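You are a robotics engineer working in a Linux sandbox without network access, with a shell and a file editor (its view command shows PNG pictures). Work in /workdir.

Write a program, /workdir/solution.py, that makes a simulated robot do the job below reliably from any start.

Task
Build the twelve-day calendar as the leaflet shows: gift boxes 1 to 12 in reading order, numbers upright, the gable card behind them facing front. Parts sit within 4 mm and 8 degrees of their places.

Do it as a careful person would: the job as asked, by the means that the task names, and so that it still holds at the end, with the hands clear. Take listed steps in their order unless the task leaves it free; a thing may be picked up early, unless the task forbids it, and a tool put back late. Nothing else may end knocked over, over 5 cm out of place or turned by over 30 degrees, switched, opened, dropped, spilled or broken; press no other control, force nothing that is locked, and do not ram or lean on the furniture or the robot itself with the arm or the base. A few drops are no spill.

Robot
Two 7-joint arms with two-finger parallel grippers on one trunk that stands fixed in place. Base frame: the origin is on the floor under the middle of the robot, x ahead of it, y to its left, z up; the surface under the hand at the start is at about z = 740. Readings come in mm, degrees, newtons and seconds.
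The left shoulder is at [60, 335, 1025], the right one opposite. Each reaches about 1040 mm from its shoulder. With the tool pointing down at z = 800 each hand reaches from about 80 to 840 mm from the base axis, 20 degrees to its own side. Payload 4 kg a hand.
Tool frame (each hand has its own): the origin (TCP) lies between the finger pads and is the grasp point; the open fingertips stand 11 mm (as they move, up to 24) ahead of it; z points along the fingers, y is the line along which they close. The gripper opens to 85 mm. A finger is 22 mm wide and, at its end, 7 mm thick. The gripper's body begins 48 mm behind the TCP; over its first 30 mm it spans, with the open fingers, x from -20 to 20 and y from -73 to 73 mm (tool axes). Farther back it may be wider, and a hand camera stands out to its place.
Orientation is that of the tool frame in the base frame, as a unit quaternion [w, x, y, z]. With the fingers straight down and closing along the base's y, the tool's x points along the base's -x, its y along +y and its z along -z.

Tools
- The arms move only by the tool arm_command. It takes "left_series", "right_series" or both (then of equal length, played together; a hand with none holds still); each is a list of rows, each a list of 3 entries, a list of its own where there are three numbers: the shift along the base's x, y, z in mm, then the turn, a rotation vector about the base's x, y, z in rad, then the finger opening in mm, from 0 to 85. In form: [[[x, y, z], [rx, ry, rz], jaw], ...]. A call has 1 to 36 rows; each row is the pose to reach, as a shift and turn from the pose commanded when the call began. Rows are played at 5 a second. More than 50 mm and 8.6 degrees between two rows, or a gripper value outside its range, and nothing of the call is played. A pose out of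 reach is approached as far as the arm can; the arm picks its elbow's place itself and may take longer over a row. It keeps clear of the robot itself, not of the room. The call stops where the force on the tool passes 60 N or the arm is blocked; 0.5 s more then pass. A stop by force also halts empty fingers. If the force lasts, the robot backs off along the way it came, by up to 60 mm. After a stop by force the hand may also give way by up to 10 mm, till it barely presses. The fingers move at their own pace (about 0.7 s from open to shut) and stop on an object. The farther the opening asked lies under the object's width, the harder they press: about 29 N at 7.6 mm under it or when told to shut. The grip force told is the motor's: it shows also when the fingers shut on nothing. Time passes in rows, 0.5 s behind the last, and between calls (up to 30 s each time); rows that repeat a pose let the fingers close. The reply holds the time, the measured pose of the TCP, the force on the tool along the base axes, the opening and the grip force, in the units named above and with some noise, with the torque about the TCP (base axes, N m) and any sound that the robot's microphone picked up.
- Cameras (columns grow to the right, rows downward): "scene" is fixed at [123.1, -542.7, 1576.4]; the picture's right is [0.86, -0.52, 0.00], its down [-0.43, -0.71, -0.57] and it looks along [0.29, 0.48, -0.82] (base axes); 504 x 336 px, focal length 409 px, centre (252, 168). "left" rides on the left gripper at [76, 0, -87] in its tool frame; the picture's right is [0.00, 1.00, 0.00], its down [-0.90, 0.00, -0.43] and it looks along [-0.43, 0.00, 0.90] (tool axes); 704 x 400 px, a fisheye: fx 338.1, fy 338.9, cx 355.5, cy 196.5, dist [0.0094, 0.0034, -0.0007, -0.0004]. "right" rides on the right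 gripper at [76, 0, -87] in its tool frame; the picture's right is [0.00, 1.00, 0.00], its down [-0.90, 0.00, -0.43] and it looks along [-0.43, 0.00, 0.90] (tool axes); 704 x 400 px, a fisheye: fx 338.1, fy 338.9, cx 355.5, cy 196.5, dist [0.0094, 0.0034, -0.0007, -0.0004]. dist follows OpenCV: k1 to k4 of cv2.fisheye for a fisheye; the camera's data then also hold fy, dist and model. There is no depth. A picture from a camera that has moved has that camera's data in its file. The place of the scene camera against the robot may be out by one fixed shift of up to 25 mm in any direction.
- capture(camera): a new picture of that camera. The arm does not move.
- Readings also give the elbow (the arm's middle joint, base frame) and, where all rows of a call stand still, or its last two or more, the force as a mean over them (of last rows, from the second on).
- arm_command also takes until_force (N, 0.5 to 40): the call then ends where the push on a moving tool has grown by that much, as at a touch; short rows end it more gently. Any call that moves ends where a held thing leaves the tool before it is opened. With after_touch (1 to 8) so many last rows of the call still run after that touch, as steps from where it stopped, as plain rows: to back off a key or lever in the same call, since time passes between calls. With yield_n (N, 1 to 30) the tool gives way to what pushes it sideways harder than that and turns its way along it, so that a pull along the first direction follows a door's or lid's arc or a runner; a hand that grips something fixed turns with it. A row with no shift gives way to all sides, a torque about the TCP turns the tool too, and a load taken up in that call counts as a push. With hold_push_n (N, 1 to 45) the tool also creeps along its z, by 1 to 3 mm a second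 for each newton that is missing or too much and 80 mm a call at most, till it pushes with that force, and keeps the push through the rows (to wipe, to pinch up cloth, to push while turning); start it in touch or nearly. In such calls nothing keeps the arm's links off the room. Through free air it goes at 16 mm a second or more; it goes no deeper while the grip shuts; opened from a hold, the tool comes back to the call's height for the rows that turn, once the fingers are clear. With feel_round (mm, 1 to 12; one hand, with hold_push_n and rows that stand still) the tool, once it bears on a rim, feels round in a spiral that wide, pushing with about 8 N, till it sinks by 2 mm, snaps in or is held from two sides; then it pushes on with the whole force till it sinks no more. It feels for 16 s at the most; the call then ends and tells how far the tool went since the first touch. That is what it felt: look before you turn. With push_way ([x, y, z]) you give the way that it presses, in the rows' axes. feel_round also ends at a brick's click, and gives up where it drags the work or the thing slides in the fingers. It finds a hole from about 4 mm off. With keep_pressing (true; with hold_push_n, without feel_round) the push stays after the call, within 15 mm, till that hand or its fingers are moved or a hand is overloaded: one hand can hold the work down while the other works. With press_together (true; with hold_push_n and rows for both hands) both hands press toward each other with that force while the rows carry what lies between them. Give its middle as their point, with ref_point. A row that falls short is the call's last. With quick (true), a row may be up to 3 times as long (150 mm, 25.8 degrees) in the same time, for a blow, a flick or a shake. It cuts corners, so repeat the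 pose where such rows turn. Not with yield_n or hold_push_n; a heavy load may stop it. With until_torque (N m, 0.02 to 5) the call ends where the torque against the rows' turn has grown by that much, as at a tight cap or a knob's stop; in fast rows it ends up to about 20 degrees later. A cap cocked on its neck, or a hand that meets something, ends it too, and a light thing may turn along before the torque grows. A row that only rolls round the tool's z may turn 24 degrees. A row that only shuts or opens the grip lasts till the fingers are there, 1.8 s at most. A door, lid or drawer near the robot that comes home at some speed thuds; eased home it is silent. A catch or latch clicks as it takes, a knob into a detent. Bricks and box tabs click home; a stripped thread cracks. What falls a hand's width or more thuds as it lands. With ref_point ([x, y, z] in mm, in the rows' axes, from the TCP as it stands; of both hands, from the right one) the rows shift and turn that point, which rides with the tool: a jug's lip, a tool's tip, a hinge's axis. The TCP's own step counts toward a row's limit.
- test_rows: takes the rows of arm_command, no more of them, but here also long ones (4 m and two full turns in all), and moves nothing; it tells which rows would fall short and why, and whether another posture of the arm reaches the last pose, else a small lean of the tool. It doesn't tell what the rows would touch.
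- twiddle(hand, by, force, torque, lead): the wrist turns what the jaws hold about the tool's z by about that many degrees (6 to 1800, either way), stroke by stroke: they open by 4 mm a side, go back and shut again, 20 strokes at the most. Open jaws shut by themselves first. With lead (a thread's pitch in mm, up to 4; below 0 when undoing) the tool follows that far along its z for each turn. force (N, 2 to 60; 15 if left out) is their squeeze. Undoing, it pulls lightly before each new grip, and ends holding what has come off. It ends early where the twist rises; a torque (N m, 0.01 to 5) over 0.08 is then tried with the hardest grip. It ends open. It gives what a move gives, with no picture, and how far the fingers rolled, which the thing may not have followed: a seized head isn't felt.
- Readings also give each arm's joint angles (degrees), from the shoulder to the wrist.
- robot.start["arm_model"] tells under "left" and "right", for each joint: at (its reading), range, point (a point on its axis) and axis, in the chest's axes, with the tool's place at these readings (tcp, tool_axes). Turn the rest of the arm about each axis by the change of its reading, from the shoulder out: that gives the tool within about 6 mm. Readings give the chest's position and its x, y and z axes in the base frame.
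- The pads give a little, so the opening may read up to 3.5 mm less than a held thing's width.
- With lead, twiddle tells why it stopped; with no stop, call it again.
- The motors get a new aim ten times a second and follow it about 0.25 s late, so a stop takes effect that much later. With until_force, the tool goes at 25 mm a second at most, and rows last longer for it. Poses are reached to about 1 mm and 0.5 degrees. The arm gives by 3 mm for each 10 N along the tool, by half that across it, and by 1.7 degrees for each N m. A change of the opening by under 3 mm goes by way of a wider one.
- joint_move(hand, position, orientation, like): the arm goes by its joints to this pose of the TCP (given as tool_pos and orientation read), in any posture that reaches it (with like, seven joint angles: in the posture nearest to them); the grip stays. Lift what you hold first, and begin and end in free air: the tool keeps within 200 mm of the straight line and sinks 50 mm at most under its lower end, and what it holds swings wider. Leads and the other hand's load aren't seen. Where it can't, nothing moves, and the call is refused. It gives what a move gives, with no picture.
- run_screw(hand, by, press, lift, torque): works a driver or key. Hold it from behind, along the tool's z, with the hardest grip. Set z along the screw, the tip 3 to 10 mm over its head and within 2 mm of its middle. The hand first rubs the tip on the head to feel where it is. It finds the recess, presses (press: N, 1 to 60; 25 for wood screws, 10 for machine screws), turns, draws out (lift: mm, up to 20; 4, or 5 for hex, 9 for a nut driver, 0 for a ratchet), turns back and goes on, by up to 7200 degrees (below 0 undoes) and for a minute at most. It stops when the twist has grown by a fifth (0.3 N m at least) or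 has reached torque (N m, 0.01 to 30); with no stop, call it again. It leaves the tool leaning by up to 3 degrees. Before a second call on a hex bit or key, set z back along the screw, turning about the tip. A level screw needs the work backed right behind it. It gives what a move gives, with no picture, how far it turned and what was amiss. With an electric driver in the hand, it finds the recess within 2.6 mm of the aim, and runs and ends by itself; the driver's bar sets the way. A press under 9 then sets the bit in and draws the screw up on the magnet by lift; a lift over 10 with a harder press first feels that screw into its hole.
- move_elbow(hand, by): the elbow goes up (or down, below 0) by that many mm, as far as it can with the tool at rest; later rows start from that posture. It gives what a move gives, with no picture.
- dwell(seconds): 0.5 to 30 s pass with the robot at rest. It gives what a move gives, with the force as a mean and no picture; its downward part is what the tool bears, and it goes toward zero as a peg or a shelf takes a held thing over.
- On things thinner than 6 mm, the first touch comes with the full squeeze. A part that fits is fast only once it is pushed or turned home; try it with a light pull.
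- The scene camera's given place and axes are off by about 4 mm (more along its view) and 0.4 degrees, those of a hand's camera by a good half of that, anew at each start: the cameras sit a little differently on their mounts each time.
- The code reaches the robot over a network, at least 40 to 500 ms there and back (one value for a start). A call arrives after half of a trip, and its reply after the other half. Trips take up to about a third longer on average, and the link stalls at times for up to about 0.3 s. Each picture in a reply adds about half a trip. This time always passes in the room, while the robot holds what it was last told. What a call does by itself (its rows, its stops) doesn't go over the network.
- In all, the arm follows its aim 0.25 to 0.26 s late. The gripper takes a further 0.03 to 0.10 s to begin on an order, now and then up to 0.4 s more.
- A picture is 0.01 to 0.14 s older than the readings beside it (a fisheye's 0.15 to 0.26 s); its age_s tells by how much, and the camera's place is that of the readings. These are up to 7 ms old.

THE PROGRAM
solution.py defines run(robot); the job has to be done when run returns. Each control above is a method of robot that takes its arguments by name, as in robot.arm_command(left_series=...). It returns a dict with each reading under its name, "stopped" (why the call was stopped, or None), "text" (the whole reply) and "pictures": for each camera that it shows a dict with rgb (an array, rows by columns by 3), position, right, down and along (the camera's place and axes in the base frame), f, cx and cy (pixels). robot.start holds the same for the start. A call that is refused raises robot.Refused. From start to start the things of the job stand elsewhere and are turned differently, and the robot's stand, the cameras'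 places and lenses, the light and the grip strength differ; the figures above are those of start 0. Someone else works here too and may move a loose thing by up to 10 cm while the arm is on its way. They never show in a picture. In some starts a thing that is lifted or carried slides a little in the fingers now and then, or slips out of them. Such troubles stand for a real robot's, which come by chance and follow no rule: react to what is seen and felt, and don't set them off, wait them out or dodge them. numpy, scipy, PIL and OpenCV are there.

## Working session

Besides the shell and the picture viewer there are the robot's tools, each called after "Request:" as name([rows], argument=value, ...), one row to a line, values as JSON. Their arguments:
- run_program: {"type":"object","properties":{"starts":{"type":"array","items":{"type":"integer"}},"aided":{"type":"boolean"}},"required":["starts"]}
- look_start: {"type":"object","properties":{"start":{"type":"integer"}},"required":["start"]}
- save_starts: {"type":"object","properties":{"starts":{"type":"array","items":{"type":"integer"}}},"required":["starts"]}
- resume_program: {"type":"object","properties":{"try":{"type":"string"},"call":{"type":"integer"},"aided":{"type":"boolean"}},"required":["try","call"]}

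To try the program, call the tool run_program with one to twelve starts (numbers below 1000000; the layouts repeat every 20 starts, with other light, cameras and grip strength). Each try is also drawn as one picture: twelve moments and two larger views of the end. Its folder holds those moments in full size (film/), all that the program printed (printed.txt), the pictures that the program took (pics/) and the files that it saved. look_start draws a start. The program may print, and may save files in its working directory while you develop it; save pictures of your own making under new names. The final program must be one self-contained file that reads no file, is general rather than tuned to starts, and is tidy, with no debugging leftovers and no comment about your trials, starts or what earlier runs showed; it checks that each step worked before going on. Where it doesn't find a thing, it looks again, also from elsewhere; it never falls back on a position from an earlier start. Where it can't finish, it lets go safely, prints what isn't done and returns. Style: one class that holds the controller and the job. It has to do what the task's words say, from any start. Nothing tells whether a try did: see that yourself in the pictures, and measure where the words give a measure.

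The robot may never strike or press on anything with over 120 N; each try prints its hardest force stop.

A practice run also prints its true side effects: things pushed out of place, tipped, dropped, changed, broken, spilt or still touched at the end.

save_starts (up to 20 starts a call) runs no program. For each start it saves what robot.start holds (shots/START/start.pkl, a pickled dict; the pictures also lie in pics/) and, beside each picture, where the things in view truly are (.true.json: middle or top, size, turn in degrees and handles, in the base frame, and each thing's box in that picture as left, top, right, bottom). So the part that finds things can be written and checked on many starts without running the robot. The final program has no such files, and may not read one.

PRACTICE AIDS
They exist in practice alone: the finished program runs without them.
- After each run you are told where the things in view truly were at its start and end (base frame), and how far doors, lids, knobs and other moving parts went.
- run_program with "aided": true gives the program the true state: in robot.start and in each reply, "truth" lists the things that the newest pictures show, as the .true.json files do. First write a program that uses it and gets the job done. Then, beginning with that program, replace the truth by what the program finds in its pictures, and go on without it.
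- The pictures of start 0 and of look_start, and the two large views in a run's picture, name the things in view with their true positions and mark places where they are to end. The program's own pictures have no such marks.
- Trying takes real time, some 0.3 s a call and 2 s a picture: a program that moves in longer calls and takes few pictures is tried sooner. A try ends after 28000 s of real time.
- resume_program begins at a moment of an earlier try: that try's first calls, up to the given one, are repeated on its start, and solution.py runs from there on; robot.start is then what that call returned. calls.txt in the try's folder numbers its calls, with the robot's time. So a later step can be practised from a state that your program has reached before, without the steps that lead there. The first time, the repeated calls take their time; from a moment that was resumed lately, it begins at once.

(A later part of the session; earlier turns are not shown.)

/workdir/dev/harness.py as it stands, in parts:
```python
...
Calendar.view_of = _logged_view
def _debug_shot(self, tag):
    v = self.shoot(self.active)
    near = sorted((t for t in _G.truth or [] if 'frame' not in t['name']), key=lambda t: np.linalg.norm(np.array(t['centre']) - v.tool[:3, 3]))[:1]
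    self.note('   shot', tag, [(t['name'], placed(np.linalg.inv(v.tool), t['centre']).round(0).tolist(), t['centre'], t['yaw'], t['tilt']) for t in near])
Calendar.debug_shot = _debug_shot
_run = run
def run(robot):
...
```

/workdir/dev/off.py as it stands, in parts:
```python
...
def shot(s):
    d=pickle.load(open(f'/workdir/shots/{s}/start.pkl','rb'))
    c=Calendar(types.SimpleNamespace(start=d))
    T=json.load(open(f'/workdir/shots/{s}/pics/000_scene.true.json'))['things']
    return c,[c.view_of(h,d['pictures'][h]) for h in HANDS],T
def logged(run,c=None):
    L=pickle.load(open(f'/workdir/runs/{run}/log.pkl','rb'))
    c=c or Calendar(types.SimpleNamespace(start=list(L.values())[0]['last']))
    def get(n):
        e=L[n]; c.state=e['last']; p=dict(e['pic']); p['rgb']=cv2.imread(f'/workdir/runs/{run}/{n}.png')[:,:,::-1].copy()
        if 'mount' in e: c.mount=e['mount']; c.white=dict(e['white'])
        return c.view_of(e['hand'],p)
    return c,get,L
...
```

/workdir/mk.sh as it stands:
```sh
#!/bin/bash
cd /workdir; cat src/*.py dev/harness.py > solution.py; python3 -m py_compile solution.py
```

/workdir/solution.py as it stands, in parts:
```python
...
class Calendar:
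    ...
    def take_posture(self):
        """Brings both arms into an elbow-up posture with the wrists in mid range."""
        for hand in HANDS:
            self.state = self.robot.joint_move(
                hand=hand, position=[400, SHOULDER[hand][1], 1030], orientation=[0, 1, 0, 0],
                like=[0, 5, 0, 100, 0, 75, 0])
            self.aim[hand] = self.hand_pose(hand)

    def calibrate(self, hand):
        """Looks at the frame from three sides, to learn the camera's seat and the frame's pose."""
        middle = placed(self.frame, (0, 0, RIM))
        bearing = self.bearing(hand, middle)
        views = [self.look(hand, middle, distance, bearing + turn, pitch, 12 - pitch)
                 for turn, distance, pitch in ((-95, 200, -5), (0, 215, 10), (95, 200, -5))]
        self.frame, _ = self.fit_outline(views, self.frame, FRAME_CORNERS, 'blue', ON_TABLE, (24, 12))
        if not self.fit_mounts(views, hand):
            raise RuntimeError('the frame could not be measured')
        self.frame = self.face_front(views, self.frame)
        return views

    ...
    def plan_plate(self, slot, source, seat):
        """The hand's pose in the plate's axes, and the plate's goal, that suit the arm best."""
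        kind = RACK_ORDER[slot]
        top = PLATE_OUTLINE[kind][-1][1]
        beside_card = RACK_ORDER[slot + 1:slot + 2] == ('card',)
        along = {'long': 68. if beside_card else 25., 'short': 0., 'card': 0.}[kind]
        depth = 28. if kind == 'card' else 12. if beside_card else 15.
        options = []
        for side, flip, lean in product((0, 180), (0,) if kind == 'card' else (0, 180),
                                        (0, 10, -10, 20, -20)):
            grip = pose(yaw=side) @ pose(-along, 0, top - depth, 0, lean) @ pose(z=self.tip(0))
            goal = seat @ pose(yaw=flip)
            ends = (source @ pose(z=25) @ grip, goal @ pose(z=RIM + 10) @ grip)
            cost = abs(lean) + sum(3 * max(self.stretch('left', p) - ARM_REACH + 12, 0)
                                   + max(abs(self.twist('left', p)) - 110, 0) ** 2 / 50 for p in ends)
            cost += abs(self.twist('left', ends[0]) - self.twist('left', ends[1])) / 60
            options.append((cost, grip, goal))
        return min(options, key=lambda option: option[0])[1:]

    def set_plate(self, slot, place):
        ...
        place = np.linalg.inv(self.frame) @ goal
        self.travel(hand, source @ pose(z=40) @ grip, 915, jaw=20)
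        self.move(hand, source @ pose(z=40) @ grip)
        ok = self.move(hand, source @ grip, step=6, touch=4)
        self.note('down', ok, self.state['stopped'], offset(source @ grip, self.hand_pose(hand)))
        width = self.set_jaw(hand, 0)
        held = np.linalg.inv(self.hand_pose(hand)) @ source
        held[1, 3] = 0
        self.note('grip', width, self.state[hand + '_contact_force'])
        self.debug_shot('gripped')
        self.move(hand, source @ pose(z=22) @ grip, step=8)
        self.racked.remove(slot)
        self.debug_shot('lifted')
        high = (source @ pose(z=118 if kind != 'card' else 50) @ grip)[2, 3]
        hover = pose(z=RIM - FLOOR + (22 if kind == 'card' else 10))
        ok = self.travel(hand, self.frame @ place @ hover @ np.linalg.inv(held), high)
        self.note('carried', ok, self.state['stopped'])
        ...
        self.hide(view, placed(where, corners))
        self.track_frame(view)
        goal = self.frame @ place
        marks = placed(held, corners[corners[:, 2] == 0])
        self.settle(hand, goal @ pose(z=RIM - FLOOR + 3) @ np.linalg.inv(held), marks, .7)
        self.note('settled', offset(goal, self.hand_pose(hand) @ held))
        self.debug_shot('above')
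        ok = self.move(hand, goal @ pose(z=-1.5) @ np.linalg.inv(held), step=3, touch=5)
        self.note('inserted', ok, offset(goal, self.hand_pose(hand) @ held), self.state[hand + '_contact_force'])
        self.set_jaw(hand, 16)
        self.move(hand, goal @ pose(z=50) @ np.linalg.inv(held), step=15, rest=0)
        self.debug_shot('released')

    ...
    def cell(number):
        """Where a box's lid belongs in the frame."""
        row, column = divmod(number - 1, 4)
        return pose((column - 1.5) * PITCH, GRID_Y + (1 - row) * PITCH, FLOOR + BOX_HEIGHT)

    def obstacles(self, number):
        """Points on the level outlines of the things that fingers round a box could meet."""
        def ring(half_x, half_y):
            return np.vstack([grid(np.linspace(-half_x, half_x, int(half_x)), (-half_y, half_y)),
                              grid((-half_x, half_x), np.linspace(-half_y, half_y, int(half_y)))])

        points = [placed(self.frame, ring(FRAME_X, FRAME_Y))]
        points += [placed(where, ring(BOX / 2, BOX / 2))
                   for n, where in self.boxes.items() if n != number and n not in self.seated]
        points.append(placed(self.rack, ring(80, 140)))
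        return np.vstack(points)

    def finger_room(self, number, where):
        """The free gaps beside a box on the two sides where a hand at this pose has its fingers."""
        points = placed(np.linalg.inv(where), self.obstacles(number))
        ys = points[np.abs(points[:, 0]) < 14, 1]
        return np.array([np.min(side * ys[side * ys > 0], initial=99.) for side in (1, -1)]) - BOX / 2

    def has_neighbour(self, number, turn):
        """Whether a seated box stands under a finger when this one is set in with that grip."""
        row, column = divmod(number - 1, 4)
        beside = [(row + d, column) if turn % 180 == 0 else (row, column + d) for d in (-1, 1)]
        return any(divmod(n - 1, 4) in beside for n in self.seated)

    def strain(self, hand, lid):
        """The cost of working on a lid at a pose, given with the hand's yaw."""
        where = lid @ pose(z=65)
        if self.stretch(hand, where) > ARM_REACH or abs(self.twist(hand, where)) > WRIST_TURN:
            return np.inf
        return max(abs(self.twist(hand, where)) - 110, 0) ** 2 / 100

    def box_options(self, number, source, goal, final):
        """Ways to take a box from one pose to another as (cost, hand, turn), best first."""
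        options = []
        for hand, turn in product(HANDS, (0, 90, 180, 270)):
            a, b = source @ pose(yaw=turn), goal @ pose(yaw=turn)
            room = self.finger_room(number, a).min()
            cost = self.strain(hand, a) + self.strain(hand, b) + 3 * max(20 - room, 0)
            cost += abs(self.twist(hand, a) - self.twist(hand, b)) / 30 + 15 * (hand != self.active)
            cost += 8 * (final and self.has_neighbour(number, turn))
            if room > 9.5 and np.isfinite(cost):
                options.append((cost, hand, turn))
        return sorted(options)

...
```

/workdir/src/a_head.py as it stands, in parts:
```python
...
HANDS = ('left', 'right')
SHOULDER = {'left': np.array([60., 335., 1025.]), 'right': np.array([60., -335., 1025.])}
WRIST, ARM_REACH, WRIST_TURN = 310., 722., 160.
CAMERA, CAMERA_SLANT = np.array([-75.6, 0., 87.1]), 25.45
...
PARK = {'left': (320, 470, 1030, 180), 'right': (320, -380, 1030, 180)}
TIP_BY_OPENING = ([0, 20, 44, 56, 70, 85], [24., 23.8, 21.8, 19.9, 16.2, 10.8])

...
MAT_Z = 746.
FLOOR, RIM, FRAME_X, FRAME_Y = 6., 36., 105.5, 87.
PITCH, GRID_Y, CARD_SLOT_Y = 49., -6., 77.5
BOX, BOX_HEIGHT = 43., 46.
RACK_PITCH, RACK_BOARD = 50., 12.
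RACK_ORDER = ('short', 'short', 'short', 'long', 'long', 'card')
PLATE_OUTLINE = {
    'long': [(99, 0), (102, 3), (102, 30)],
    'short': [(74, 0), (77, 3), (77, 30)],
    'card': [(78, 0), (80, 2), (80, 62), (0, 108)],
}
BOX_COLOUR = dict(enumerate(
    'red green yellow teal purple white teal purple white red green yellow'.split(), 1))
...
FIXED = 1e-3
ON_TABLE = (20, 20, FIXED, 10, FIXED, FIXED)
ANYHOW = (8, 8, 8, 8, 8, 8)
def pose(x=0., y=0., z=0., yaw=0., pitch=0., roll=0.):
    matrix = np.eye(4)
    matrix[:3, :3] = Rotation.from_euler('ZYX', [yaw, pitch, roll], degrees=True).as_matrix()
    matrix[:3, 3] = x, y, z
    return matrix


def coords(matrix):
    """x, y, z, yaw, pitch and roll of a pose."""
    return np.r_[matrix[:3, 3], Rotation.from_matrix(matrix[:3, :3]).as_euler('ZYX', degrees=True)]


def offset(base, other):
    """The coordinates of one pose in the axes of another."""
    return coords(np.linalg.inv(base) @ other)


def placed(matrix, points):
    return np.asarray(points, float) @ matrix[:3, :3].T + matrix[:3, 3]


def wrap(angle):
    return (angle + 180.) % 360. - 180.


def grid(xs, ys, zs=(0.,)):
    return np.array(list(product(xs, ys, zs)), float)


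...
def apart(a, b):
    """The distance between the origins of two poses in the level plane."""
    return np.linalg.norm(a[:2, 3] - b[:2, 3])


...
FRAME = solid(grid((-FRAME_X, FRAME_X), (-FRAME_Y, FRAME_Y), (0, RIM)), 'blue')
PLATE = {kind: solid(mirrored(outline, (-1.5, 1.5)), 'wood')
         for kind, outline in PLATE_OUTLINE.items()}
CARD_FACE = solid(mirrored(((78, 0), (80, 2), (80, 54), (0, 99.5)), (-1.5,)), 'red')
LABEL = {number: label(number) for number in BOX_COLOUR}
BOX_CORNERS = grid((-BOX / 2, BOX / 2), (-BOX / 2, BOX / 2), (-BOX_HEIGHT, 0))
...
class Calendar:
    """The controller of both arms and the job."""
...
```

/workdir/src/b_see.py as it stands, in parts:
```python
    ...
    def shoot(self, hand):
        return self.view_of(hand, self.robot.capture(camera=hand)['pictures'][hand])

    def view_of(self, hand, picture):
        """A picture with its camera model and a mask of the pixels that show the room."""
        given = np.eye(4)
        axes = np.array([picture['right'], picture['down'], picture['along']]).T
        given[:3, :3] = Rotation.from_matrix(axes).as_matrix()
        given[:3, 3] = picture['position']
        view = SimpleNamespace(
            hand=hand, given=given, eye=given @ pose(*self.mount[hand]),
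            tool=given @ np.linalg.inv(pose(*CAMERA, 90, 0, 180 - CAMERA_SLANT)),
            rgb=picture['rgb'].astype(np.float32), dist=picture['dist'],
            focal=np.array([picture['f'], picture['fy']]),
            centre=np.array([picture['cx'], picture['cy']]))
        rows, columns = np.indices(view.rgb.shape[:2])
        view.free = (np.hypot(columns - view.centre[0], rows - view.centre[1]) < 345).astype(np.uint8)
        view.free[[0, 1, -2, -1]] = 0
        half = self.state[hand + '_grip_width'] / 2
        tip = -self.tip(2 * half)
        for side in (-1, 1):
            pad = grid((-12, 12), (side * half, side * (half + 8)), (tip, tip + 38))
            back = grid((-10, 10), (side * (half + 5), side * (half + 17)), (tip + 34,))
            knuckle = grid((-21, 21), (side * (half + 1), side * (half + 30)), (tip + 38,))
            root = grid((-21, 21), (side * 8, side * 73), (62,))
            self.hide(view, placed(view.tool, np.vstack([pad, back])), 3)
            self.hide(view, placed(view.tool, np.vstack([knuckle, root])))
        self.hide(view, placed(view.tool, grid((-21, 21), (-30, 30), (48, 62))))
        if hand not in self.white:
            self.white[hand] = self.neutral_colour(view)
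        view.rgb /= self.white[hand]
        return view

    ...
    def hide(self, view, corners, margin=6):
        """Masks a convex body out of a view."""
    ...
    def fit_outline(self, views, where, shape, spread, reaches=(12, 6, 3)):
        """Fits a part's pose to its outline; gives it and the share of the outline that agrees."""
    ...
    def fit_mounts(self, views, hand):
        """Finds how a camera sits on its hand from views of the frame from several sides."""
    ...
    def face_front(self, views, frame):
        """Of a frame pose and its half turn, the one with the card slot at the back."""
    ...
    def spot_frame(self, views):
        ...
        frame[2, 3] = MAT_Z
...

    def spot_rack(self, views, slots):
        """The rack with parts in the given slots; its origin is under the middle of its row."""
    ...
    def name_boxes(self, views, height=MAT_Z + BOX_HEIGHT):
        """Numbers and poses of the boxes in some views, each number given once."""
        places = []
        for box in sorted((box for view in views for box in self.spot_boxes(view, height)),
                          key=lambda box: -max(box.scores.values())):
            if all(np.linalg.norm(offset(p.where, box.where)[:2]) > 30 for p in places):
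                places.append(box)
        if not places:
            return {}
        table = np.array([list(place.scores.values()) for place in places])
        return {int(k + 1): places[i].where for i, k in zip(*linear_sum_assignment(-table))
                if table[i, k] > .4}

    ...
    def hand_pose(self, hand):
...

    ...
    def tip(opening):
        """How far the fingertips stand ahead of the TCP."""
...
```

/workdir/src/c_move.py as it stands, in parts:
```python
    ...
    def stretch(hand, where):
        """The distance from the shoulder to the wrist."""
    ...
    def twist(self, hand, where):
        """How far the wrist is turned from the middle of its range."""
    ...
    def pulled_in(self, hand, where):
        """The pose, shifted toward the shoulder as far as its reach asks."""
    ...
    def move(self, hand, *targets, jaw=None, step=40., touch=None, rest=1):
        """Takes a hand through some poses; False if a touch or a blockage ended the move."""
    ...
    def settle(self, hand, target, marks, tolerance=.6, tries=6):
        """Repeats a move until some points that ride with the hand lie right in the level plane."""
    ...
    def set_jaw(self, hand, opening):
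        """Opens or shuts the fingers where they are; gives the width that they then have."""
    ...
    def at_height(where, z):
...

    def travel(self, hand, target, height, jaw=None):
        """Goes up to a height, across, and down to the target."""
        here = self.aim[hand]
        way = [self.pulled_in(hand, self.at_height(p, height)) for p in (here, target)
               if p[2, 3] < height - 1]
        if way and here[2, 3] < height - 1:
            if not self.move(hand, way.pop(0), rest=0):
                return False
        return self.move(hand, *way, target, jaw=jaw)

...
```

View /workdir/view/m.png

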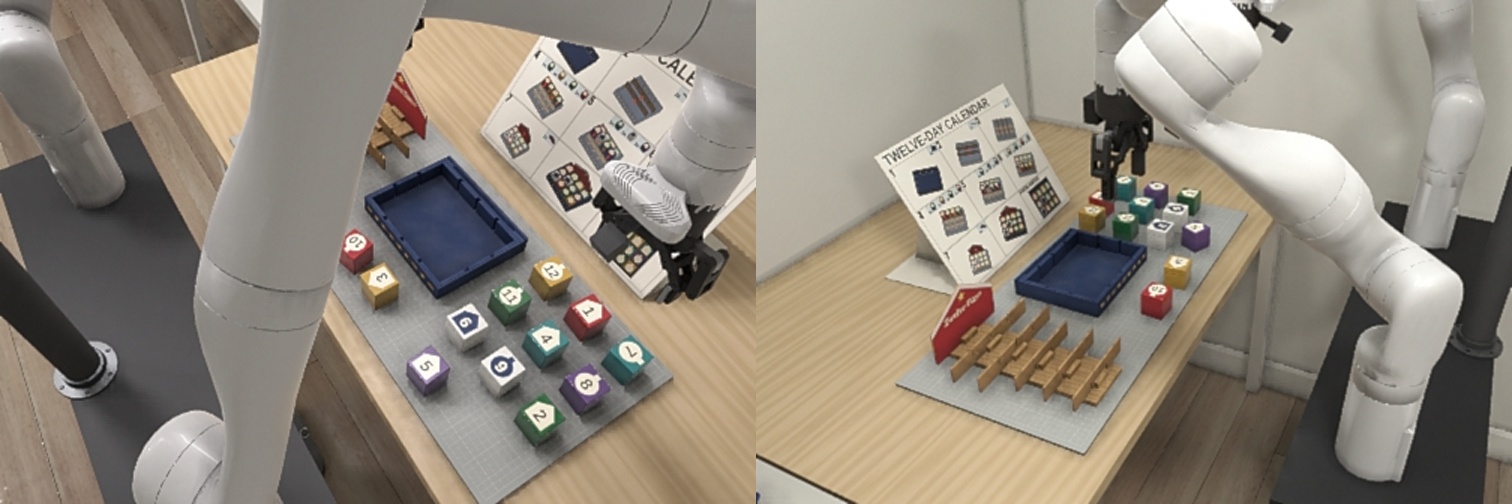

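```bash
cd /workdir && python3 - <<'E'
s=open('src/c_move.py').read()
a=s.index("    def travel(")
s=s[:a]+'''    def travel(self, hand, target, height=CRUISE, jaw=None):
        """Goes up to a height, across, and down to the target; backs off upward if it is stopped."""
        here = self.aim[hand]
        up, over = (self.pulled_in(hand, self.at_height(p, max(height, p[2, 3])))
                    for p in (here, target))
        if here[2, 3] < height - 1 and not self.move(hand, up, rest=0):
            return False
        if self.move(hand, *[over] * int(target[2, 3] < height - 1), target, jaw=jaw):
            return True
        self.move(hand, self.pulled_in(hand, pose(z=15) @ self.aim[hand]))
        return False

    def use(self, hand):
        """Makes room for one hand by parking the other."""
        if self.active not in (None, hand):
            self.travel(self.active, pose(*PARK[self.active]), 960, jaw=85)
        self.active = hand

    def look(self, hand, point, distance, yaw=180., pitch=8., slant=12., jaw=85):
        """A picture of a point from that far above it and at a slant from the vertical."""
        self.use(hand)
        back = placed(pose(yaw=yaw), (-distance * np.tan(np.radians(slant)), 0, distance))
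        self.travel(hand, self.pulled_in(hand, pose(*(point + back), yaw, pitch) @ pose(*-CAMERA)),
                    jaw=jaw)
        return self.shoot(hand)

    def sweep(self, near):
        """Pictures of the whole table, one after another, beginning near a point."""
        points = grid((380, 580), (-420, -200, 20, 240, 420), (MAT_Z,))
        for point in sorted(points, key=lambda p: np.linalg.norm(p - near)):
            yield self.look('left' if point[1] > 0 else 'right', point, 340)

'''
open('src/c_move.py','w').write(s)
h=open('src/a_head.py').read()
h=h.replace("TIP_BY_OPENING =","CRUISE = 900.\nTIP_BY_OPENING =")
h=h.replace("RACK_PITCH, RACK_BOARD","BOX_GRIP = 11.\nRACK_PITCH, RACK_BOARD")
open('src/a_head.py','w').write(h)
E
cat > src/d_job.py <<'E'
    # ------------------------------------------------------------------ survey

    def take_posture(self):
        """Brings both arms into an elbow-up posture with the wrists in mid range."""
        for hand in HANDS:
            self.state = self.robot.joint_move(
                hand=hand, position=[400, SHOULDER[hand][1], 1030], orientation=[0, 1, 0, 0],
                like=[0, 5, 0, 100, 0, 75, 0])
            self.aim[hand] = self.hand_pose(hand)

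    def find_frame(self, views):
        """Finds the frame anew in some views; False if they do not show it."""
        frame = self.spot_frame(views)
        if frame is None:
            return False
        frame, share = self.fit_outline(views, frame, FRAME, ON_TABLE, (16, 8, 5))
        self.note('find frame', coords(frame), share)
        if share < .25:
            return False
        if self.frame is not None and abs(offset(self.frame, frame)[3]) > 90:
            frame = frame @ pose(yaw=180)
        self.shift_frame(frame)
        return True

    def shift_frame(self, frame):
        for number in self.seated:
            self.boxes[number] = frame @ np.linalg.inv(self.frame) @ self.boxes[number]
        self.frame = frame

    def search_frame(self):
        near = np.array([550, 0, MAT_Z]) if self.frame is None else self.frame[:3, 3]
        if not any(self.find_frame([view]) for view in self.sweep(near)):
            raise RuntimeError('the frame is not to be found')

    def track_frame(self, view):
        """Follows the frame in a picture taken over it; False if it is not seen there."""
        for number in self.seated:
            self.hide(view, placed(self.boxes[number], BOX_CORNERS[BOX_CORNERS[:, 2] == 0]), 3)
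        frame, share = self.fit_outline([view], self.frame, FRAME, (5, 5, FIXED, 3, FIXED, FIXED),
                                        (10, 5, 3))
        self.note('frame', offset(self.frame, frame), share)
        if share > .65:
            self.shift_frame(frame)
        return share > .65

    def calibrate(self, hand):
        """Looks at the frame from three sides, to learn the camera's seat and the frame's pose."""
        for _ in range(3):
            middle = placed(self.frame, (0, 0, RIM))
            bearing = self.bearing(hand, middle)
            views = [self.look(hand, middle, distance, bearing + turn, pitch, 12 - pitch)
                     for turn, distance, pitch in ((-95, 200, -5), (0, 215, 10), (95, 200, -5))]
            self.frame, _ = self.fit_outline(views, self.frame, FRAME, ON_TABLE, (24, 12))
            if self.fit_mounts(views, hand):
                self.frame = self.face_front(views, self.frame)
                return views
            if not self.find_frame(views[-1:]):
                self.search_frame()
        raise RuntimeError('the frame could not be measured')

    def survey(self):
        """Finds the frame, the rack and the boxes."""
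        views = []
        for hand, y in (('left', 220), ('right', -200)):
            self.move(hand, pose(600, y, 1130, 180, 5) @ pose(*-CAMERA))
            views.append(self.shoot(hand))
        self.active = 'left'
        if not self.find_frame(views):
            self.search_frame()
        views += self.calibrate('right')
        views.append(self.look('right', placed(self.frame, (0, 0, 0)) + [-110, -150, 0], 320))
        views += self.calibrate('left')
        for view in views:
            view.eye = view.given @ pose(*self.mount[view.hand])
        self.update_boxes(views[:2] + views[5:6])
        if not self.find_rack(views[:2]):
            self.search_rack()
        corners = [placed(self.frame, FRAME.corners), placed(self.rack, grid((-40, 40), (-130, 130))),
                   *(placed(where, BOX_CORNERS) for where in self.boxes.values())]
        self.work_area = cv2.convexHull(np.vstack(corners)[:, :2].astype(np.float32))

    # ------------------------------------------------------------------ dividers and card

    @staticmethod
    def rack_place(slot):
        return pose(0, (slot - 2.5) * RACK_PITCH)

    def find_rack(self, views):
        """Finds the rack in some views and makes sure of it by the card's red face."""
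        rack = self.spot_rack(views, self.racked)
        if rack is None:
            return False
        cards = [rack @ pose(yaw=yaw) @ self.rack_place(slot) for yaw in (0, 180) for slot in (4, 5, 6)]
        card, share = max((self.fit_outline(views, card, CARD_FACE, ON_TABLE, (14, 8, 4))
                           for card in cards), key=lambda fit: fit[1])
        self.note('find rack', coords(rack), coords(card), share)
        if share > .35:
            self.rack = card @ np.linalg.inv(self.rack_place(5))
        return share > .35

    def search_rack(self):
        near = (self.frame if self.rack is None else self.rack)[:3, 3]
        if not any(self.find_rack([view]) for view in self.sweep(near)):
            raise RuntimeError('the rack is not to be found')

    def measure_racked(self, slot):
        """The pose of a part in the rack from a close look; None if it is not there."""
        kind = RACK_ORDER[slot]
        expected = self.rack @ self.rack_place(slot)
        yaw = coords(self.rack)[3] - 90
        if kind == 'card':
            view = self.look('left', placed(expected, (0, -75, 0)), 270, yaw, 15, 0)
            where, share = self.fit_outline([view], expected, CARD_FACE, ON_TABLE)
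        else:
            view = self.look('left', placed(expected, (0, 0, 15)), 235, yaw, 0, 17)
            where, share = self.fit_outline([view], expected, PLATE[kind], ON_TABLE)
        self.note('racked', offset(expected, where), share)
        if share < .35:
            return None
        self.rack = where @ np.linalg.inv(self.rack_place(slot))
        return where

    def plan_plate(self, slot, source, seat):
        """The hand's pose in the plate's axes, and the plate's goal, that suit the arm best."""
        kind = RACK_ORDER[slot]
        top = PLATE_OUTLINE[kind][-1][1]
        beside_card = RACK_ORDER[slot + 1:slot + 2] == ('card',)
        along = {'long': 68. if beside_card else 25., 'short': 0., 'card': 0.}[kind]
        depth = 28. if kind == 'card' else 12. if beside_card else 15.
        options = []
        for side, flip, lean in product((0, 180), (0,) if kind == 'card' else (0, 180),
                                        (0, 10, -10, 20, -20)):
            grip = pose(yaw=side) @ pose(-along, 0, top - depth, 0, lean) @ pose(z=self.tip(0))
            goal = seat @ pose(yaw=flip)
            ends = (source @ pose(z=25) @ grip, goal @ pose(z=RIM + 10) @ grip)
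            cost = abs(lean) + sum(3 * max(self.stretch('left', p) - ARM_REACH + 12, 0)
                                   + max(abs(self.twist('left', p)) - 110, 0) ** 2 / 50 for p in ends)
            cost += abs(self.twist('left', ends[0]) - self.twist('left', ends[1])) / 60
            options.append((cost, grip, goal))
        return min(options, key=lambda option: option[0])[1:]

    def pick_plate(self, slot, place):
        """Takes a part out of the rack; gives its pose in the hand and its place in the frame."""
        hand = 'left'
        for _ in range(4):
            source = self.measure_racked(slot)
            if source is None:
                self.search_rack()
                continue
            grip, goal = self.plan_plate(slot, source, self.frame @ place)
            above = source @ pose(z=40) @ grip
            if not (self.travel(hand, above, 915, jaw=20) and self.move(hand, above)):
                continue
            if self.move(hand, source @ grip, step=6, touch=4) and 1 < self.set_jaw(hand, 0) < 5:
                held = np.linalg.inv(self.hand_pose(hand)) @ source
                held[1, 3] = 0
                self.move(hand, source @ pose(z=22) @ grip, step=8)
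                self.racked.remove(slot)
                return held, np.linalg.inv(self.frame) @ goal
            self.note('grip failed', self.state['stopped'], self.state[hand + '_grip_width'])
            self.set_jaw(hand, 20)
            self.move(hand, above)
        raise RuntimeError('a part could not be taken from the rack')

    def aim_plate(self, hand, kind, held, place):
        """Brings a held part over its slot; gives its pose in the hand as seen there."""
        hover = pose(z=RIM - FLOOR + (30 if kind == 'card' else 20))
        height = MAT_Z + 130 - placed(held, PLATE[kind].corners)[:, 2].min()
        if kind == 'card':
            height -= 60
        for _ in range(5):
            target = self.frame @ place @ hover @ np.linalg.inv(held)
            near = apart(target, self.aim[hand]) < 15
            self.travel(hand, target, 0 if near else height)
            view = self.shoot(hand)
            self.debug_truth(view, 'hover')
            if self.state[hand + '_grip_width'] < 1:
                return None
            where, share = self.fit_outline([view], view.tool @ held, PLATE[kind],
                                            (3, 1, FIXED, .3, FIXED, FIXED), (10, 5, 3))
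            self.note('held', offset(view.tool @ held, where), share)
            if share > .5:
                held = np.linalg.inv(view.tool) @ where
            self.hide(view, placed(where, PLATE[kind].corners))
            before = self.frame
            if not self.track_frame(view) and not self.find_frame([view]):
                self.overlook_frame(hand)
            elif apart(before, self.frame) < 8:
                return held
        raise RuntimeError('the frame keeps moving')

    def overlook_frame(self, hand):
        """Looks for the frame from higher up, with whatever is in the hand."""
        for dx, dy in ((0, 0), (0, 120), (0, -120), (-120, 0)):
            view = self.look(hand, self.frame[:3, 3] + [dx, dy, 0], 380, jaw=None)
            if self.find_frame([view]):
                return
        raise RuntimeError('the frame is not to be found')

    def set_plate(self, slot, place):
        hand, kind = 'left', RACK_ORDER[slot]
        corners = PLATE[kind].corners
        held, place = self.pick_plate(slot, place)
        for _ in range(5):
            held = self.aim_plate(hand, kind, held, place)
            if held is None:
                self.debug_lost()
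                raise RuntimeError('a part slipped from the fingers')
            goal, carry = self.frame @ place, np.linalg.inv(held)
            marks = placed(held, corners[corners[:, 2] == 0])
            self.move(hand, goal @ pose(z=RIM - FLOOR + 10) @ carry, step=5, touch=4)
            self.settle(hand, goal @ pose(z=RIM - FLOOR + 4) @ carry, marks, .7)
            self.note('settled', offset(goal, self.hand_pose(hand) @ held))
            self.move(hand, goal @ pose(z=-2) @ carry, step=3, touch=5)
            short = offset(goal, self.hand_pose(hand) @ held)
            self.note('inserted', short)
            if short[2] < 9:
                self.set_jaw(hand, 16)
                self.move(hand, goal @ pose(z=50) @ carry, step=15, rest=0)
                self.debug_truth(self.shoot(hand), 'released')
                return
            self.move(hand, goal @ pose(z=RIM + 10) @ carry, step=10)
        raise RuntimeError('a part does not go into its slot')

    # ------------------------------------------------------------------ boxes

    @staticmethod
    def cell(number):
        """Where a box's lid belongs in the frame."""
        row, column = divmod(number - 1, 4)
        return pose((column - 1.5) * PITCH, GRID_Y + (1 - row) * PITCH, FLOOR + BOX_HEIGHT)

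    def in_cell(self, number):
        error = offset(self.frame @ self.cell(number), self.boxes[number])
        return np.abs(error[:3]).max() < 3.5 and np.abs(error[3:]).max() < 6

    def update_boxes(self, views):
        """Takes over the loose boxes that some views show; gives their numbers."""
        found = self.name_boxes(views)
        self.boxes = {n: where for n, where in self.boxes.items()
                      if n in self.seated or all(apart(where, new) > 35 for new in found.values())}
        self.boxes.update(found)
        return set(found)

    def search_box(self, number):
        near = self.boxes.pop(number, self.frame)[:3, 3]
        for view in self.sweep(near):
            if number in self.update_boxes([view]):
                return
        raise RuntimeError(f'box {number} is not to be found')

    def obstacles(self, number):
        """Points on the level outlines of the things that fingers round a box could meet."""
        def ring(half_x, half_y):
            return np.vstack([grid(np.linspace(-half_x, half_x, int(half_x)), (-half_y, half_y)),
                              grid((-half_x, half_x), np.linspace(-half_y, half_y, int(half_y)))])

        points = [placed(where, ring(BOX / 2, BOX / 2))
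                  for n, where in self.boxes.items() if n != number and n not in self.seated]
        return np.vstack([*points, placed(self.frame, ring(FRAME_X, FRAME_Y)),
                          placed(self.rack, ring(80, 140))])

    def finger_room(self, number, where):
        """The free gaps beside a box on the two sides where a hand at this pose has its fingers."""
        points = placed(np.linalg.inv(where), self.obstacles(number))
        ys = points[np.abs(points[:, 0]) < 14, 1]
        return np.array([np.min(side * ys[side * ys > 0], initial=99.) for side in (1, -1)]) - BOX / 2

    def has_neighbour(self, number, turn):
        """Whether a seated box stands under a finger when this one is set in with that grip."""
        row, column = divmod(number - 1, 4)
        beside = [(row + d, column) if turn % 180 == 0 else (row, column + d) for d in (-1, 1)]
        return any(divmod(n - 1, 4) in beside for n in self.seated)

    def strain(self, hand, lid):
        """The cost of working on a lid at a pose, given with the hand's yaw."""
        where = lid @ pose(z=65)
        if self.stretch(hand, where) > ARM_REACH or abs(self.twist(hand, where)) > WRIST_TURN:
            return np.inf
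        return max(abs(self.twist(hand, where)) - 110, 0) ** 2 / 100

    def box_options(self, number, source, goal, final):
        """Ways to take a box from one pose to another as (cost, hand, turn), best first."""
        options = []
        for hand, turn in product(HANDS, (0, 90, 180, 270)):
            a, b = source @ pose(yaw=turn), goal @ pose(yaw=turn)
            cost = self.strain(hand, a) + self.strain(hand, b)
            room = self.finger_room(number, a).min() if np.isfinite(cost) else 0
            if room > 9.5:
                cost += abs(self.twist(hand, a) - self.twist(hand, b)) / 30 + 3 * max(20 - room, 0)
                cost += 15 * (hand != self.active) + 8 * (final and self.has_neighbour(number, turn))
                options.append((cost, hand, turn))
        return sorted(options)

    def free_spot(self, number):
        """A pose on the mat where a box can be put down and taken on to its cell, or None."""
        source, goal = self.boxes[number], self.frame @ self.cell(number)
        obstacles = self.obstacles(number)
        best = (np.inf, None)
        for point in grid(range(250, 800, 20), range(-450, 450, 20), (MAT_Z + BOX_HEIGHT,)):
            if (cv2.pointPolygonTest(self.work_area, tuple(point[:2]), True) < 20
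                    or np.linalg.norm(obstacles[:, :2] - point[:2], axis=1).min() < 42
                    or self.over(self.frame, point, FRAME_X, FRAME_Y)
                    or self.over(self.rack, point, 80, 140)):
                continue
            for yaw in range(0, 360, 90):
                spot = pose(*point, coords(self.frame)[3] + yaw)
                there = self.box_options(number, source, spot, False)
                onward = there and self.box_options(number, spot, goal, True)
                if onward:
                    cost = there[0][0] + onward[0][0] + apart(spot, source) / 50
                    best = min(best, (cost, spot), key=lambda option: option[0])
        return best[1]

    @staticmethod
    def over(base, point, half_x, half_y):
        return (np.abs(placed(np.linalg.inv(base), point)[:2]) < (half_x, half_y)).all()

    def pick_box(self, number, hand, turn):
        """Grips a box; gives its pose in the hand, or None if it has to be planned for anew."""
        self.use(hand)
        expected = self.boxes[number]
        grip = pose(0, 0, self.tip(BOX) - BOX_GRIP, turn)
        if not self.travel(hand, expected @ pose(z=55) @ grip, jaw=62):
            return None
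        if number not in self.update_boxes([self.shoot(hand)]):
            self.note('box not there', number)
            self.search_box(number)
            return None
        source = self.boxes[number]
        room = self.finger_room(number, source @ grip)
        self.note('box', number, hand, turn, offset(expected, source), room)
        if apart(expected, source) > 15 or abs(offset(expected, source)[3]) > 15 or room.min() < 9:
            return None
        play = np.clip((room - 7.5) / 2, 1, 7)
        grip = grip @ pose(y=(play[0] - play[1]) / 2)
        if (self.move(hand, source @ pose(z=17) @ grip, jaw=BOX + play.sum())
                and self.move(hand, source @ grip, step=5, touch=4)
                and abs(self.set_jaw(hand, 30) - BOX + 1) < 3):
            held = np.linalg.inv(self.hand_pose(hand)) @ source
            return pose(held[0, 3], 0, held[2, 3], -turn)
        self.note('grip failed', self.state['stopped'], self.state[hand + '_grip_width'])
        self.set_jaw(hand, BOX + play.sum())
        self.move(hand, source @ pose(z=55) @ grip)
        return None

    def holds_box(self, hand):
        return self.state[hand + '_grip_width'] > BOX - 6

    def see_held_box(self, view, number, held):
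        """A held box's pose in the hand, from its label as the fingers squeeze it."""
        squeeze = 1 + np.abs(held[1, :3]) * (self.state[view.hand + '_grip_width'] / BOX - 1)
        shape = SimpleNamespace(edges=LABEL[number].edges * squeeze, material=LABEL[number].material)
        for dx, dz in ((0, 0), (0, -6), (6, 0), (-6, 0), (12, -6), (-12, -6)):
            where, share = self.fit_outline([view], view.tool @ pose(dx, 0, dz) @ held, shape,
                                            (5, 5, 5, 3, 3, 3), (10, 5, 2))
            self.note('held', offset(view.tool @ held, where), share)
            if share > .8:
                return np.linalg.inv(view.tool) @ where
        return held

    def carry_height(self, hand, target, held):
        """The height of the hand at which a held box passes over everything on its way."""
        card = placed(self.rack @ self.rack_place(5), grid(np.linspace(-80, 80, 9), (0,)))
        way = np.linspace(self.aim[hand][:2, 3], target[:2, 3], 30)
        past_card = np.linalg.norm(way[:, None] - card[:, :2], axis=2).min() < 60
        top = MAT_Z + (RACK_BOARD + 108 if past_card else FLOOR + BOX_HEIGHT)
        return top + 14 - placed(held, BOX_CORNERS)[:, 2].min()

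    def aim_box(self, number, hand, held, spot):
        """Brings a held box over its cell or a spot; gives its pose in the hand as seen there."""
        for _ in range(5):
            goal = self.frame @ self.cell(number) if spot is None else spot
            target = self.at_height(goal, MAT_Z + FLOOR + 2 * BOX_HEIGHT + 14) @ np.linalg.inv(held)
            arrived = self.travel(hand, target, self.carry_height(hand, target, held))
            view = self.shoot(hand)
            self.debug_truth(view, 'hover')
            if not self.holds_box(hand):
                return None
            held = self.see_held_box(view, number, held)
            self.hide(view, placed(view.tool @ held, BOX_CORNERS))
            before = self.frame
            if not arrived:
                continue
            if spot is not None:
                return held
            if not self.track_frame(view) and not self.find_frame([view]):
                self.overlook_frame(hand)
            elif apart(before, self.frame) < 8:
                return held
        raise RuntimeError('the frame keeps moving')

    def put_box(self, number, hand, turn, held, spot):
        """Lowers a held box into its cell, or onto a spot, and lets go of it there."""
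        for attempt in range(6):
            held = self.aim_box(number, hand, held, spot)
            if held is None:
                self.debug_lost()
                self.search_box(number)
                return
            carry, stop = np.linalg.inv(held), -2.
            goal = self.frame @ self.cell(number) if spot is None else spot
            if spot is None:
                aim = goal @ pose(*NUDGES[attempt])
                marks = placed(held, BOX_CORNERS[BOX_CORNERS[:, 2] < 0])
                self.move(hand, aim @ pose(z=BOX_HEIGHT + 4) @ carry, rest=0)
                self.settle(hand, aim @ pose(z=RIM - FLOOR + 4) @ carry, marks, .7)
                self.note('settled', offset(goal, self.hand_pose(hand) @ held))
                if self.has_neighbour(number, turn):
                    stop = 2.5 - placed(carry, grid((-11, 11), (0,), (-self.tip(BOX),)))[:, 2].min()
            else:
                aim = goal
                self.move(hand, aim @ pose(z=BOX_HEIGHT + 4) @ carry, rest=0)
            self.move(hand, aim @ pose(z=stop) @ carry, step=4, touch=4)
            error = offset(goal, self.hand_pose(hand) @ held)
            self.note('inserted', stop, error, self.state[hand + '_contact_force'])
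            if error[2] < (18 if spot is None else 5):
                break
            self.move(hand, aim @ pose(z=BOX_HEIGHT + 14) @ carry, step=10)
        else:
            raise RuntimeError(f'box {number} does not go into its place')
        self.set_jaw(hand, 52)
        self.move(hand, pose(z=20) @ self.aim[hand], rest=0)
        self.move(hand, goal @ pose(0, 0, 66, turn), jaw=62)
        view = self.shoot(hand)
        self.debug_truth(view, 'placed')
        where, share = self.fit_outline([view], goal, LABEL[number], ANYHOW, (10, 5, 2))
        if spot is None:
            self.hide(view, placed(where, BOX_CORNERS))
            self.track_frame(view)
        self.note('placed', offset(self.frame @ self.cell(number) if spot is None else spot, where), share)
        if share < .7:
            self.search_box(number)
        else:
            self.boxes[number] = where if spot is None else pose(*where[:2, 3], spot[2, 3], coords(where)[3])

    def set_box(self, number):
        """Brings a box into its cell, by way of a free spot where no single grip reaches."""
        for _ in range(10):
            if number not in self.boxes:
                self.search_box(number)
            if self.in_cell(number):
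                self.seated.add(number)
                return
            source, spot = self.boxes[number], None
            options = self.box_options(number, source, self.frame @ self.cell(number), True)
            if not options:
                spot = self.free_spot(number)
                if spot is None:
                    break
                options = self.box_options(number, source, spot, False)
            _, hand, turn = options[0]
            held = self.pick_box(number, hand, turn)
            if held is not None:
                self.put_box(number, hand, turn, held, spot)
        raise RuntimeError(f'box {number} could not be set in')

    # ------------------------------------------------------------------ the job

    def build(self):
        self.take_posture()
        self.survey()
        self.note('survey', coords(self.frame), coords(self.rack), self.mount, sorted(self.boxes))
        for slot, y in ((3, GRID_Y + PITCH / 2), (4, GRID_Y - PITCH / 2)):
            self.set_plate(slot, pose(0, y, FLOOR))
        for slot, x in ((2, -PITCH), (1, 0), (0, PITCH)):
            self.set_plate(slot, pose(x, GRID_Y, FLOOR, 90))
        for number in BOX_COLOUR:
            self.set_box(number)
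        self.set_plate(5, pose(0, CARD_SLOT_Y, FLOOR))
        self.debug_truth(self.look('left', placed(self.frame, (0, 0, 50)), 250), 'end')
        self.use('right')


def run(robot):
    Calendar(robot).build()
E
python3 - <<'E'
h=open('/workdir/src/a_head.py').read()
h=h.replace("BOX_GRIP = 11.\n","BOX_GRIP = 11.\nNUDGES = ((0, 0), (0, 0), (1, 1), (-1, -1), (1, -1), (-1, 1))\n")
open('/workdir/src/a_head.py','w').write(h)
s=open('/workdir/src/b_see.py').read()
s=s.replace("""        return self.view_of(hand, self.robot.capture(camera=hand)['pictures'][hand])""","""        self.state = self.robot.capture(camera=hand)
        return self.view_of(hand, self.state['pictures'][hand])""")
s=s.replace("""            if all(np.linalg.norm(offset(p.where, box.where)[:2]) > 30 for p in places):
                places.append(box)
        if not places:
            return {}
        table = np.array([list(place.scores.values()) for place in places])
        return {int(k + 1): places[i].where for i, k in zip(*linear_sum_assignment(-table))
                if table[i, k] > .4}""","""            if all(apart(where, box.where) > 30 for where in taken + [p.where for p in places]):
                places.append(box)
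        loose = [n for n in BOX_COLOUR if n not in self.seated]
        table = np.reshape([[place.scores[n] for n in loose] for place in places], (-1, len(loose)))
        return {loose[k]: places[i].where for i, k in zip(*linear_sum_assignment(-table))
                if table[i, k] > .4}""")
s=s.replace('''        """Numbers and poses of the boxes in some views, each number given once."""
        places = []
''','''        """Numbers and poses of the loose boxes in some views, each number given once."""
        places, taken = [], [self.boxes[n] for n in self.seated]
''')
open('/workdir/src/b_see.py','w').write(s)
d=open('/workdir/dev/harness.py').read()
a=d.index("def _debug_shot"); b=d.index("_run = run")
d=d[:a]+'''def _debug_truth(self, view, tag):
    T = _G.truth or []
    fr = [t for t in T if 'frame' in t['name']]
    tool = self.hand_pose(view.hand)
    near = sorted((t for t in T if 'frame' not in t['name']), key=lambda t: np.linalg.norm(np.array(t['centre']) - placed(tool, (0, 0, -30))))[:1]
    for t in near:
        F = pose(*fr[0]['centre'][:2], MAT_Z, fr[0]['yaw']) if fr else self.frame
        self.note('      T', tag, t['name'], 'in hand', placed(np.linalg.inv(tool), t['centre']), 'in frame', placed(np.linalg.inv(F), t['centre']), 'yaw', wrap(t['yaw'] - coords(F)[3]), 'tilt', t['tilt'], 'frame err', offset(F, self.frame)[[0, 1, 3]])
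Calendar.debug_truth = _debug_truth
def _debug_lost(self):
    self.note('LOST', coords(self.hand_pose(self.active)))
    self.look(self.active, np.r_[self.hand_pose(self.active)[:2, 3], MAT_Z], 300)
    for t in _G.truth or []: self.note('      T', t['name'], t['centre'], t['yaw'], t['tilt'])
Calendar.debug_lost = _debug_lost
'''+d[b:]
open('/workdir/dev/harness.py','w').write(d)
E
./mk.sh; cd dev; python3 - <<'E'
from off import *
c,get,L=logged('009_start0'); print([k for k in L['p142']['last']])
E
grep -n "capture" ../runs/009_start0/calls.txt | head -2
```

```text
['stopped', 'text', 'clock', 'left_tool_pos', 'left_orientation', 'left_contact_force', 'left_torque', 'left_grip_width', 'left_grip_force', 'left_joint angles', 'left_elbow', 'right_tool_pos', 'right_orientation', 'right_contact_force', 'right_torque', 'right_grip_width', 'right_grip_force', 'right_joint angles', 'right_elbow', "right joints allow a turn about the tool's z of", 'chest position', 'chest axes', 'truth']
4:4 18.8 s capture
6:6 21.0 s capture
```

```bash
cd /workdir; sed -i "s/self.state = self.robot.capture(camera=hand)/self.state = {**self.state, **self.robot.capture(camera=hand)}/" src/b_see.py; ./mk.sh; cd dev; cat > t9.py <<'E'
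from off import *
Calendar.note=lambda s,*a: None
for s in range(int(sys.argv[1]),int(sys.argv[2])):
    t=time.time(); c,V,T=shot(s)
    F=[t for t in T if t['name']=='calendar frame'][0]; C=[t for t in T if t['name']=='gable card'][0]
    c.frame=pose(*F['centre'][:2],746,F['yaw']); c.rack=pose(*C['centre'][:2],758,C['yaw'])@pose(0,-125)
    B=c.name_boxes(V); TB=[t for t in T if t['name']=='gift box']
    err=np.array([offset(pose(*TB[n-1]['centre'][:2],792,TB[n-1]['yaw']),w)[[0,1,3]] for n,w in B.items() if n<=9])
    c.boxes=dict(B); c.boxes.update({n+1:pose(*b['centre'][:2],792,b['yaw']) for n,b in enumerate(TB)})
    corners = [placed(c.frame, FRAME.corners), placed(c.rack, grid((-40, 40), (-130, 130))), *(placed(where, BOX_CORNERS) for where in c.boxes.values())]
    c.work_area = cv2.convexHull(np.vstack(corners)[:, :2].astype(np.float32))
    out=[]; t1=time.time(); c.active='left'
    for n in range(1,13):
        if n not in c.boxes: out.append('?'); c.seated.add(n); c.boxes[n]=c.frame@c.cell(n); continue
        g=c.frame@c.cell(n); o=c.box_options(n,c.boxes[n],g,True); tag=''
        if not o:
            sp=c.free_spot(n)
            if sp is None: tag='FAIL'
            else:
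                o=c.box_options(n,c.boxes[n],sp,False); tag=o[0][1][0]+'>'; c.active=o[0][1]; c.boxes[n]=sp; o=c.box_options(n,sp,g,True)
        if o: tag+=o[0][1][0]+'%d'%min(c.finger_room(n,c.boxes[n]@pose(yaw=o[0][2])).min(),99); c.active=o[0][1]
        out.append(tag); c.seated.add(n); c.boxes[n]=g
    print(s,F['centre'][:2],F['yaw'],'miss',[n for n in range(1,13) if n not in B],np.abs(err).max(0).round(0),' '.join(out),'%.0fs %.0fs'%(t1-t,time.time()-t1),flush=True)
E
(python3 t9.py 0 10 > /tmp/a.txt 2>&1 &) ; python3 t9.py 10 20 > /tmp/b.txt 2>&1; sleep 20; cat /tmp/a.txt /tmp/b.txt
```

```text
0 [521.0, -61.0] -89.0 miss [2, 3, 5, 9, 10] [7. 4. 1.] r36 r36 r46 r36 r77 r36 r77 r77 r77 ? r32 r77 1s 0s
1 [636.0, 125.0] -89.0 miss [] [3. 2. 2.] r>l55 r>l55 l54 r>l39 l34 l36 r>l21 r77 l77 l77 l50 FAIL 1s 3s
2 [623.0, 76.0] -90.0 miss [7, 8] [1. 3. 1.] r>l24 r>l44 l54 r36 l77 l35 r26 r77 r77 r61 r34 r77 1s 0s
3 [561.0, -53.0] 103.0 miss [] [3. 3. 2.] r20 r38 r57 r48 r41 r37 r77 r64 r77 r77 r35 r77 1s 0s
4 [532.0, 9.0] 164.0 miss [3, 5] [333. 289.  59.] r36 r36 r77 r36 r77 r48 r35 r77 r77 r77 r61 r77 1s 0s
5 [583.0, -14.0] -89.0 miss [] [3. 2. 1.] r44 r36 r39 r42 r77 r36 r77 r77 r77 r76 r27 r77 1s 0s
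6 [577.0, 68.0] -92.0 miss [] [6. 3. 2.] r>l21 r36 r62 r36 r77 r38 r77 r41 r77 r77 r48 r77 1s 0s
7 [577.0, -85.0] -88.0 miss [] [3. 3. 1.] r36 r36 r64 r25 r77 r33 r77 r77 r77 r62 r39 r77 1s 0s
8 [622.0, 21.0] -89.0 miss [] [5. 5. 1.] r>l24 r>l24 l31 r36 r77 r36 r77 r67 r77 r65 r47 r77 1s 1s
9 [564.0, 58.0] 2.0 miss [] [3. 3. 1.] r36 r36 r69 r>l77 l77 l29 r35 r77 r77 r77 r77 r77 1s 1s
10 [550.0, -69.0] 0.0 miss [] [3. 4. 2.] r21 r36 r59 r23 r77 r50 r35 r77 r77 r77 r77 r77 2s 0s
11 [487.0, -54.0] -85.0 miss [3, 5, 6] [2. 4. 1.] r36 r36 r77 r36 r77 r36 r77 r57 r77 r73 r35 r47 1s 0s
12 [582.0, 73.0] -92.0 miss [5] [7. 7. 1.] r>l22 r>l22 l69 r36 l77 l50 r77 r77 r77 r65 r34 r49 1s 1s
13 [480.0, 28.0] -92.0 miss [9] [2. 2. 1.] r26 r36 r77 r55 r77 r35 r77 r77 r77 r62 r33 r77 1s 0s
14 [536.0, 38.0] -99.0 miss [5] [3. 4. 1.] r22 r36 r77 r36 r77 r33 r77 r77 r77 r61 r71 r77 1s 0s
15 [559.0, 123.0] -2.0 miss [5] [2. 3. 2.] r35 r42 l65 l36 l77 l23 r30 r>l77 l77 l77 l34 l77 1s 3s
16 [631.0, 7.0] 80.0 miss [] [4. 2. 1.] r43 r36 r77 r28 r41 r77 r37 r>l34 r77 r77 r>l77 r>l77 1s 8s
17 [527.0, 160.0] 165.0 miss [10] [2. 5. 5.] l35 l36 l77 l18 l77 l52 r77 r77 l77 ? l77 l59 1s 0s
18 [536.0, 11.0] -171.0 miss [] [2. 2. 2.] r22 r36 r77 r33 r77 r25 r77 r77 r77 r50 r77 r77 1s 0s
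19 [531.0, -20.0] -90.0 miss [] [5. 7. 1.] r26 r36 r19 r36 r77 r51 r77 r77 r77 r68 r37 r77 1s 0s
```

```bash
cd /workdir; python3 - <<'E'
s=open('src/d_job.py').read()
a=s.index("    def has_neighbour("); b=s.index("    def free_spot(")
s=s[:a]+'''    def has_neighbour(self, number, grip):
        """Whether a seated box stands under a finger when this one is set in with that grip."""
        beside = [self.cell(number) @ pose(*(side * PITCH * grip[:3, 1])) for side in (-1, 1)]
        return any(apart(self.cell(n), where) < 20 for n in self.seated for where in beside)

    def strain(self, hand, where):
        """The cost of gripping at a pose and of hovering over it."""
        twist = abs(self.twist(hand, where))
        if self.stretch(hand, pose(z=BOX_HOVER) @ where) > ARM_REACH or twist > WRIST_TURN:
            return np.inf
        return max(twist - 110, 0) ** 2 / 100

    def box_options(self, number, source, goal, final, leans=(0, 14, -14)):
        """Ways to take a box from one pose to another as (cost, hand, grip), best first."""
        options = []
        for hand, turn, lean in product(HANDS, (0, 90, 180, 270), leans):
            grip = pose(0, 0, -BOX_GRIP, turn, lean) @ pose(z=self.tip(BOX))
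            a, b = source @ grip, goal @ grip
            cost = self.strain(hand, a) + self.strain(hand, b) + 2 * abs(lean)
            room = self.finger_room(number, source @ pose(yaw=turn)).min() if cost < np.inf else 0
            if room > 9.5:
                cost += abs(self.twist(hand, a) - self.twist(hand, b)) / 30 + 3 * max(20 - room, 0)
                cost += 15 * (hand != self.active) + 8 * (final and self.has_neighbour(number, grip))
                options.append((cost, hand, grip))
        return sorted(options, key=lambda option: option[0])

'''+s[b:]
s=s.replace("def pick_box(self, number, hand, turn):","def pick_box(self, number, hand, grip):")
s=s.replace("        grip = pose(0, 0, self.tip(BOX) - BOX_GRIP, turn)\n","")
s=s.replace("expected @ pose(z=55) @ grip","expected @ pose(z=BOX_HOVER) @ grip").replace("source @ pose(z=55) @ grip","source @ pose(z=BOX_HOVER) @ grip")
s=s.replace("room = self.finger_room(number, source @ grip)\n        self.note('box', number, hand, turn,","room = self.finger_room(number, source @ pose(yaw=coords(grip)[3]))\n        self.note('box', number, hand, coords(grip)[3:5],")
s=s.replace("""            return pose(held[0, 3], 0, held[2, 3], -turn)""","""            return pose(held[0, 3], 0, held[2, 3]) @ np.linalg.inv(pose(0, 0, 0, *coords(grip)[3:]))""")
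s=s.replace("source @ pose(z=17) @ grip","source @ pose(z=19) @ grip")
s=s.replace("def put_box(self, number, hand, turn, held, spot):","def put_box(self, number, hand, held, spot):")
s=s.replace("if self.has_neighbour(number, turn):","if self.has_neighbour(number, carry):")
s=s.replace("self.move(hand, goal @ pose(0, 0, 66, turn), jaw=62)","self.move(hand, goal @ pose(z=BOX_HOVER) @ carry, jaw=62)")
s=s.replace("""            _, hand, turn = options[0]
            held = self.pick_box(number, hand, turn)
            if held is not None:
                self.put_box(number, hand, turn, held, spot)""","""            _, hand, grip = options[0]
            held = self.pick_box(number, hand, grip)
            if held is not None:
                self.put_box(number, hand, held, spot)""")
s=s.replace("target = self.at_height(goal, MAT_Z + FLOOR + 2 * BOX_HEIGHT + 14) @ np.linalg.inv(held)","target = goal @ pose(z=BOX_HOVER) @ np.linalg.inv(held)")
s=s.replace("self.move(hand, aim @ pose(z=BOX_HEIGHT + 14) @ carry, step=10)","self.move(hand, aim @ pose(z=BOX_HOVER) @ carry, step=10)")
s=s.replace("return top + 14 - placed(held, BOX_CORNERS)[:, 2].min()","return top + BOX_HOVER - placed(held, (0, 0, 0))[2]")
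open('src/d_job.py','w').write(s)
h=open('src/a_head.py').read()
h=h.replace("BOX_GRIP = 11.\n","BOX_GRIP, BOX_HOVER = 11., 60.\n")
open('src/a_head.py','w').write(h)
E
cd dev; sed -i "s/c.finger_room(n,c.boxes\[n\]@pose(yaw=o\[0\]\[2\])).min(),99)/coords(o[0][2])[4].round(),99)/" t9.py; python3 t9.py 1 3; python3 t9.py 6 10; python3 t9.py 15 17; cd ..; ./mk.sh
```

```text
1 [636.0, 125.0] -89.0 miss [] [3. 2. 2.] r>l0 l14 l0 l14 l0 l0 r14 r0 l0 l0 l0 l14 1s 1s
2 [623.0, 76.0] -90.0 miss [7, 8] [1. 3. 1.] r>l0 l14 l0 r0 l0 l0 r0 r0 r0 r0 r0 r0 1s 1s
6 [577.0, 68.0] -92.0 miss [] [6. 3. 2.] r14 r0 r0 r0 r0 r0 r0 r0 r0 r0 r0 r0 1s 0s
7 [577.0, -85.0] -88.0 miss [] [3. 3. 1.] r0 r0 r0 r0 r0 r0 r0 r0 r0 r0 r0 r0 1s 0s
8 [622.0, 21.0] -89.0 miss [] [5. 5. 1.] r14 r14 r0 r0 r0 r0 r0 r0 r0 r0 r0 r0 1s 0s
9 [564.0, 58.0] 2.0 miss [] [3. 3. 1.] r0 r0 r0 r14 r0 r0 r0 r0 r0 r0 r0 r0 1s 0s
15 [559.0, 123.0] -2.0 miss [5] [2. 3. 2.] r0 r0 l0 l0 l0 l0 r0 r14 r0 r0 r0 r0 1s 0s
16 [631.0, 7.0] 80.0 miss [] [4. 2. 1.] r0 r0 r0 r0 r0 r0 r0 r14 r0 r0 r14 r14 1s 0s
```

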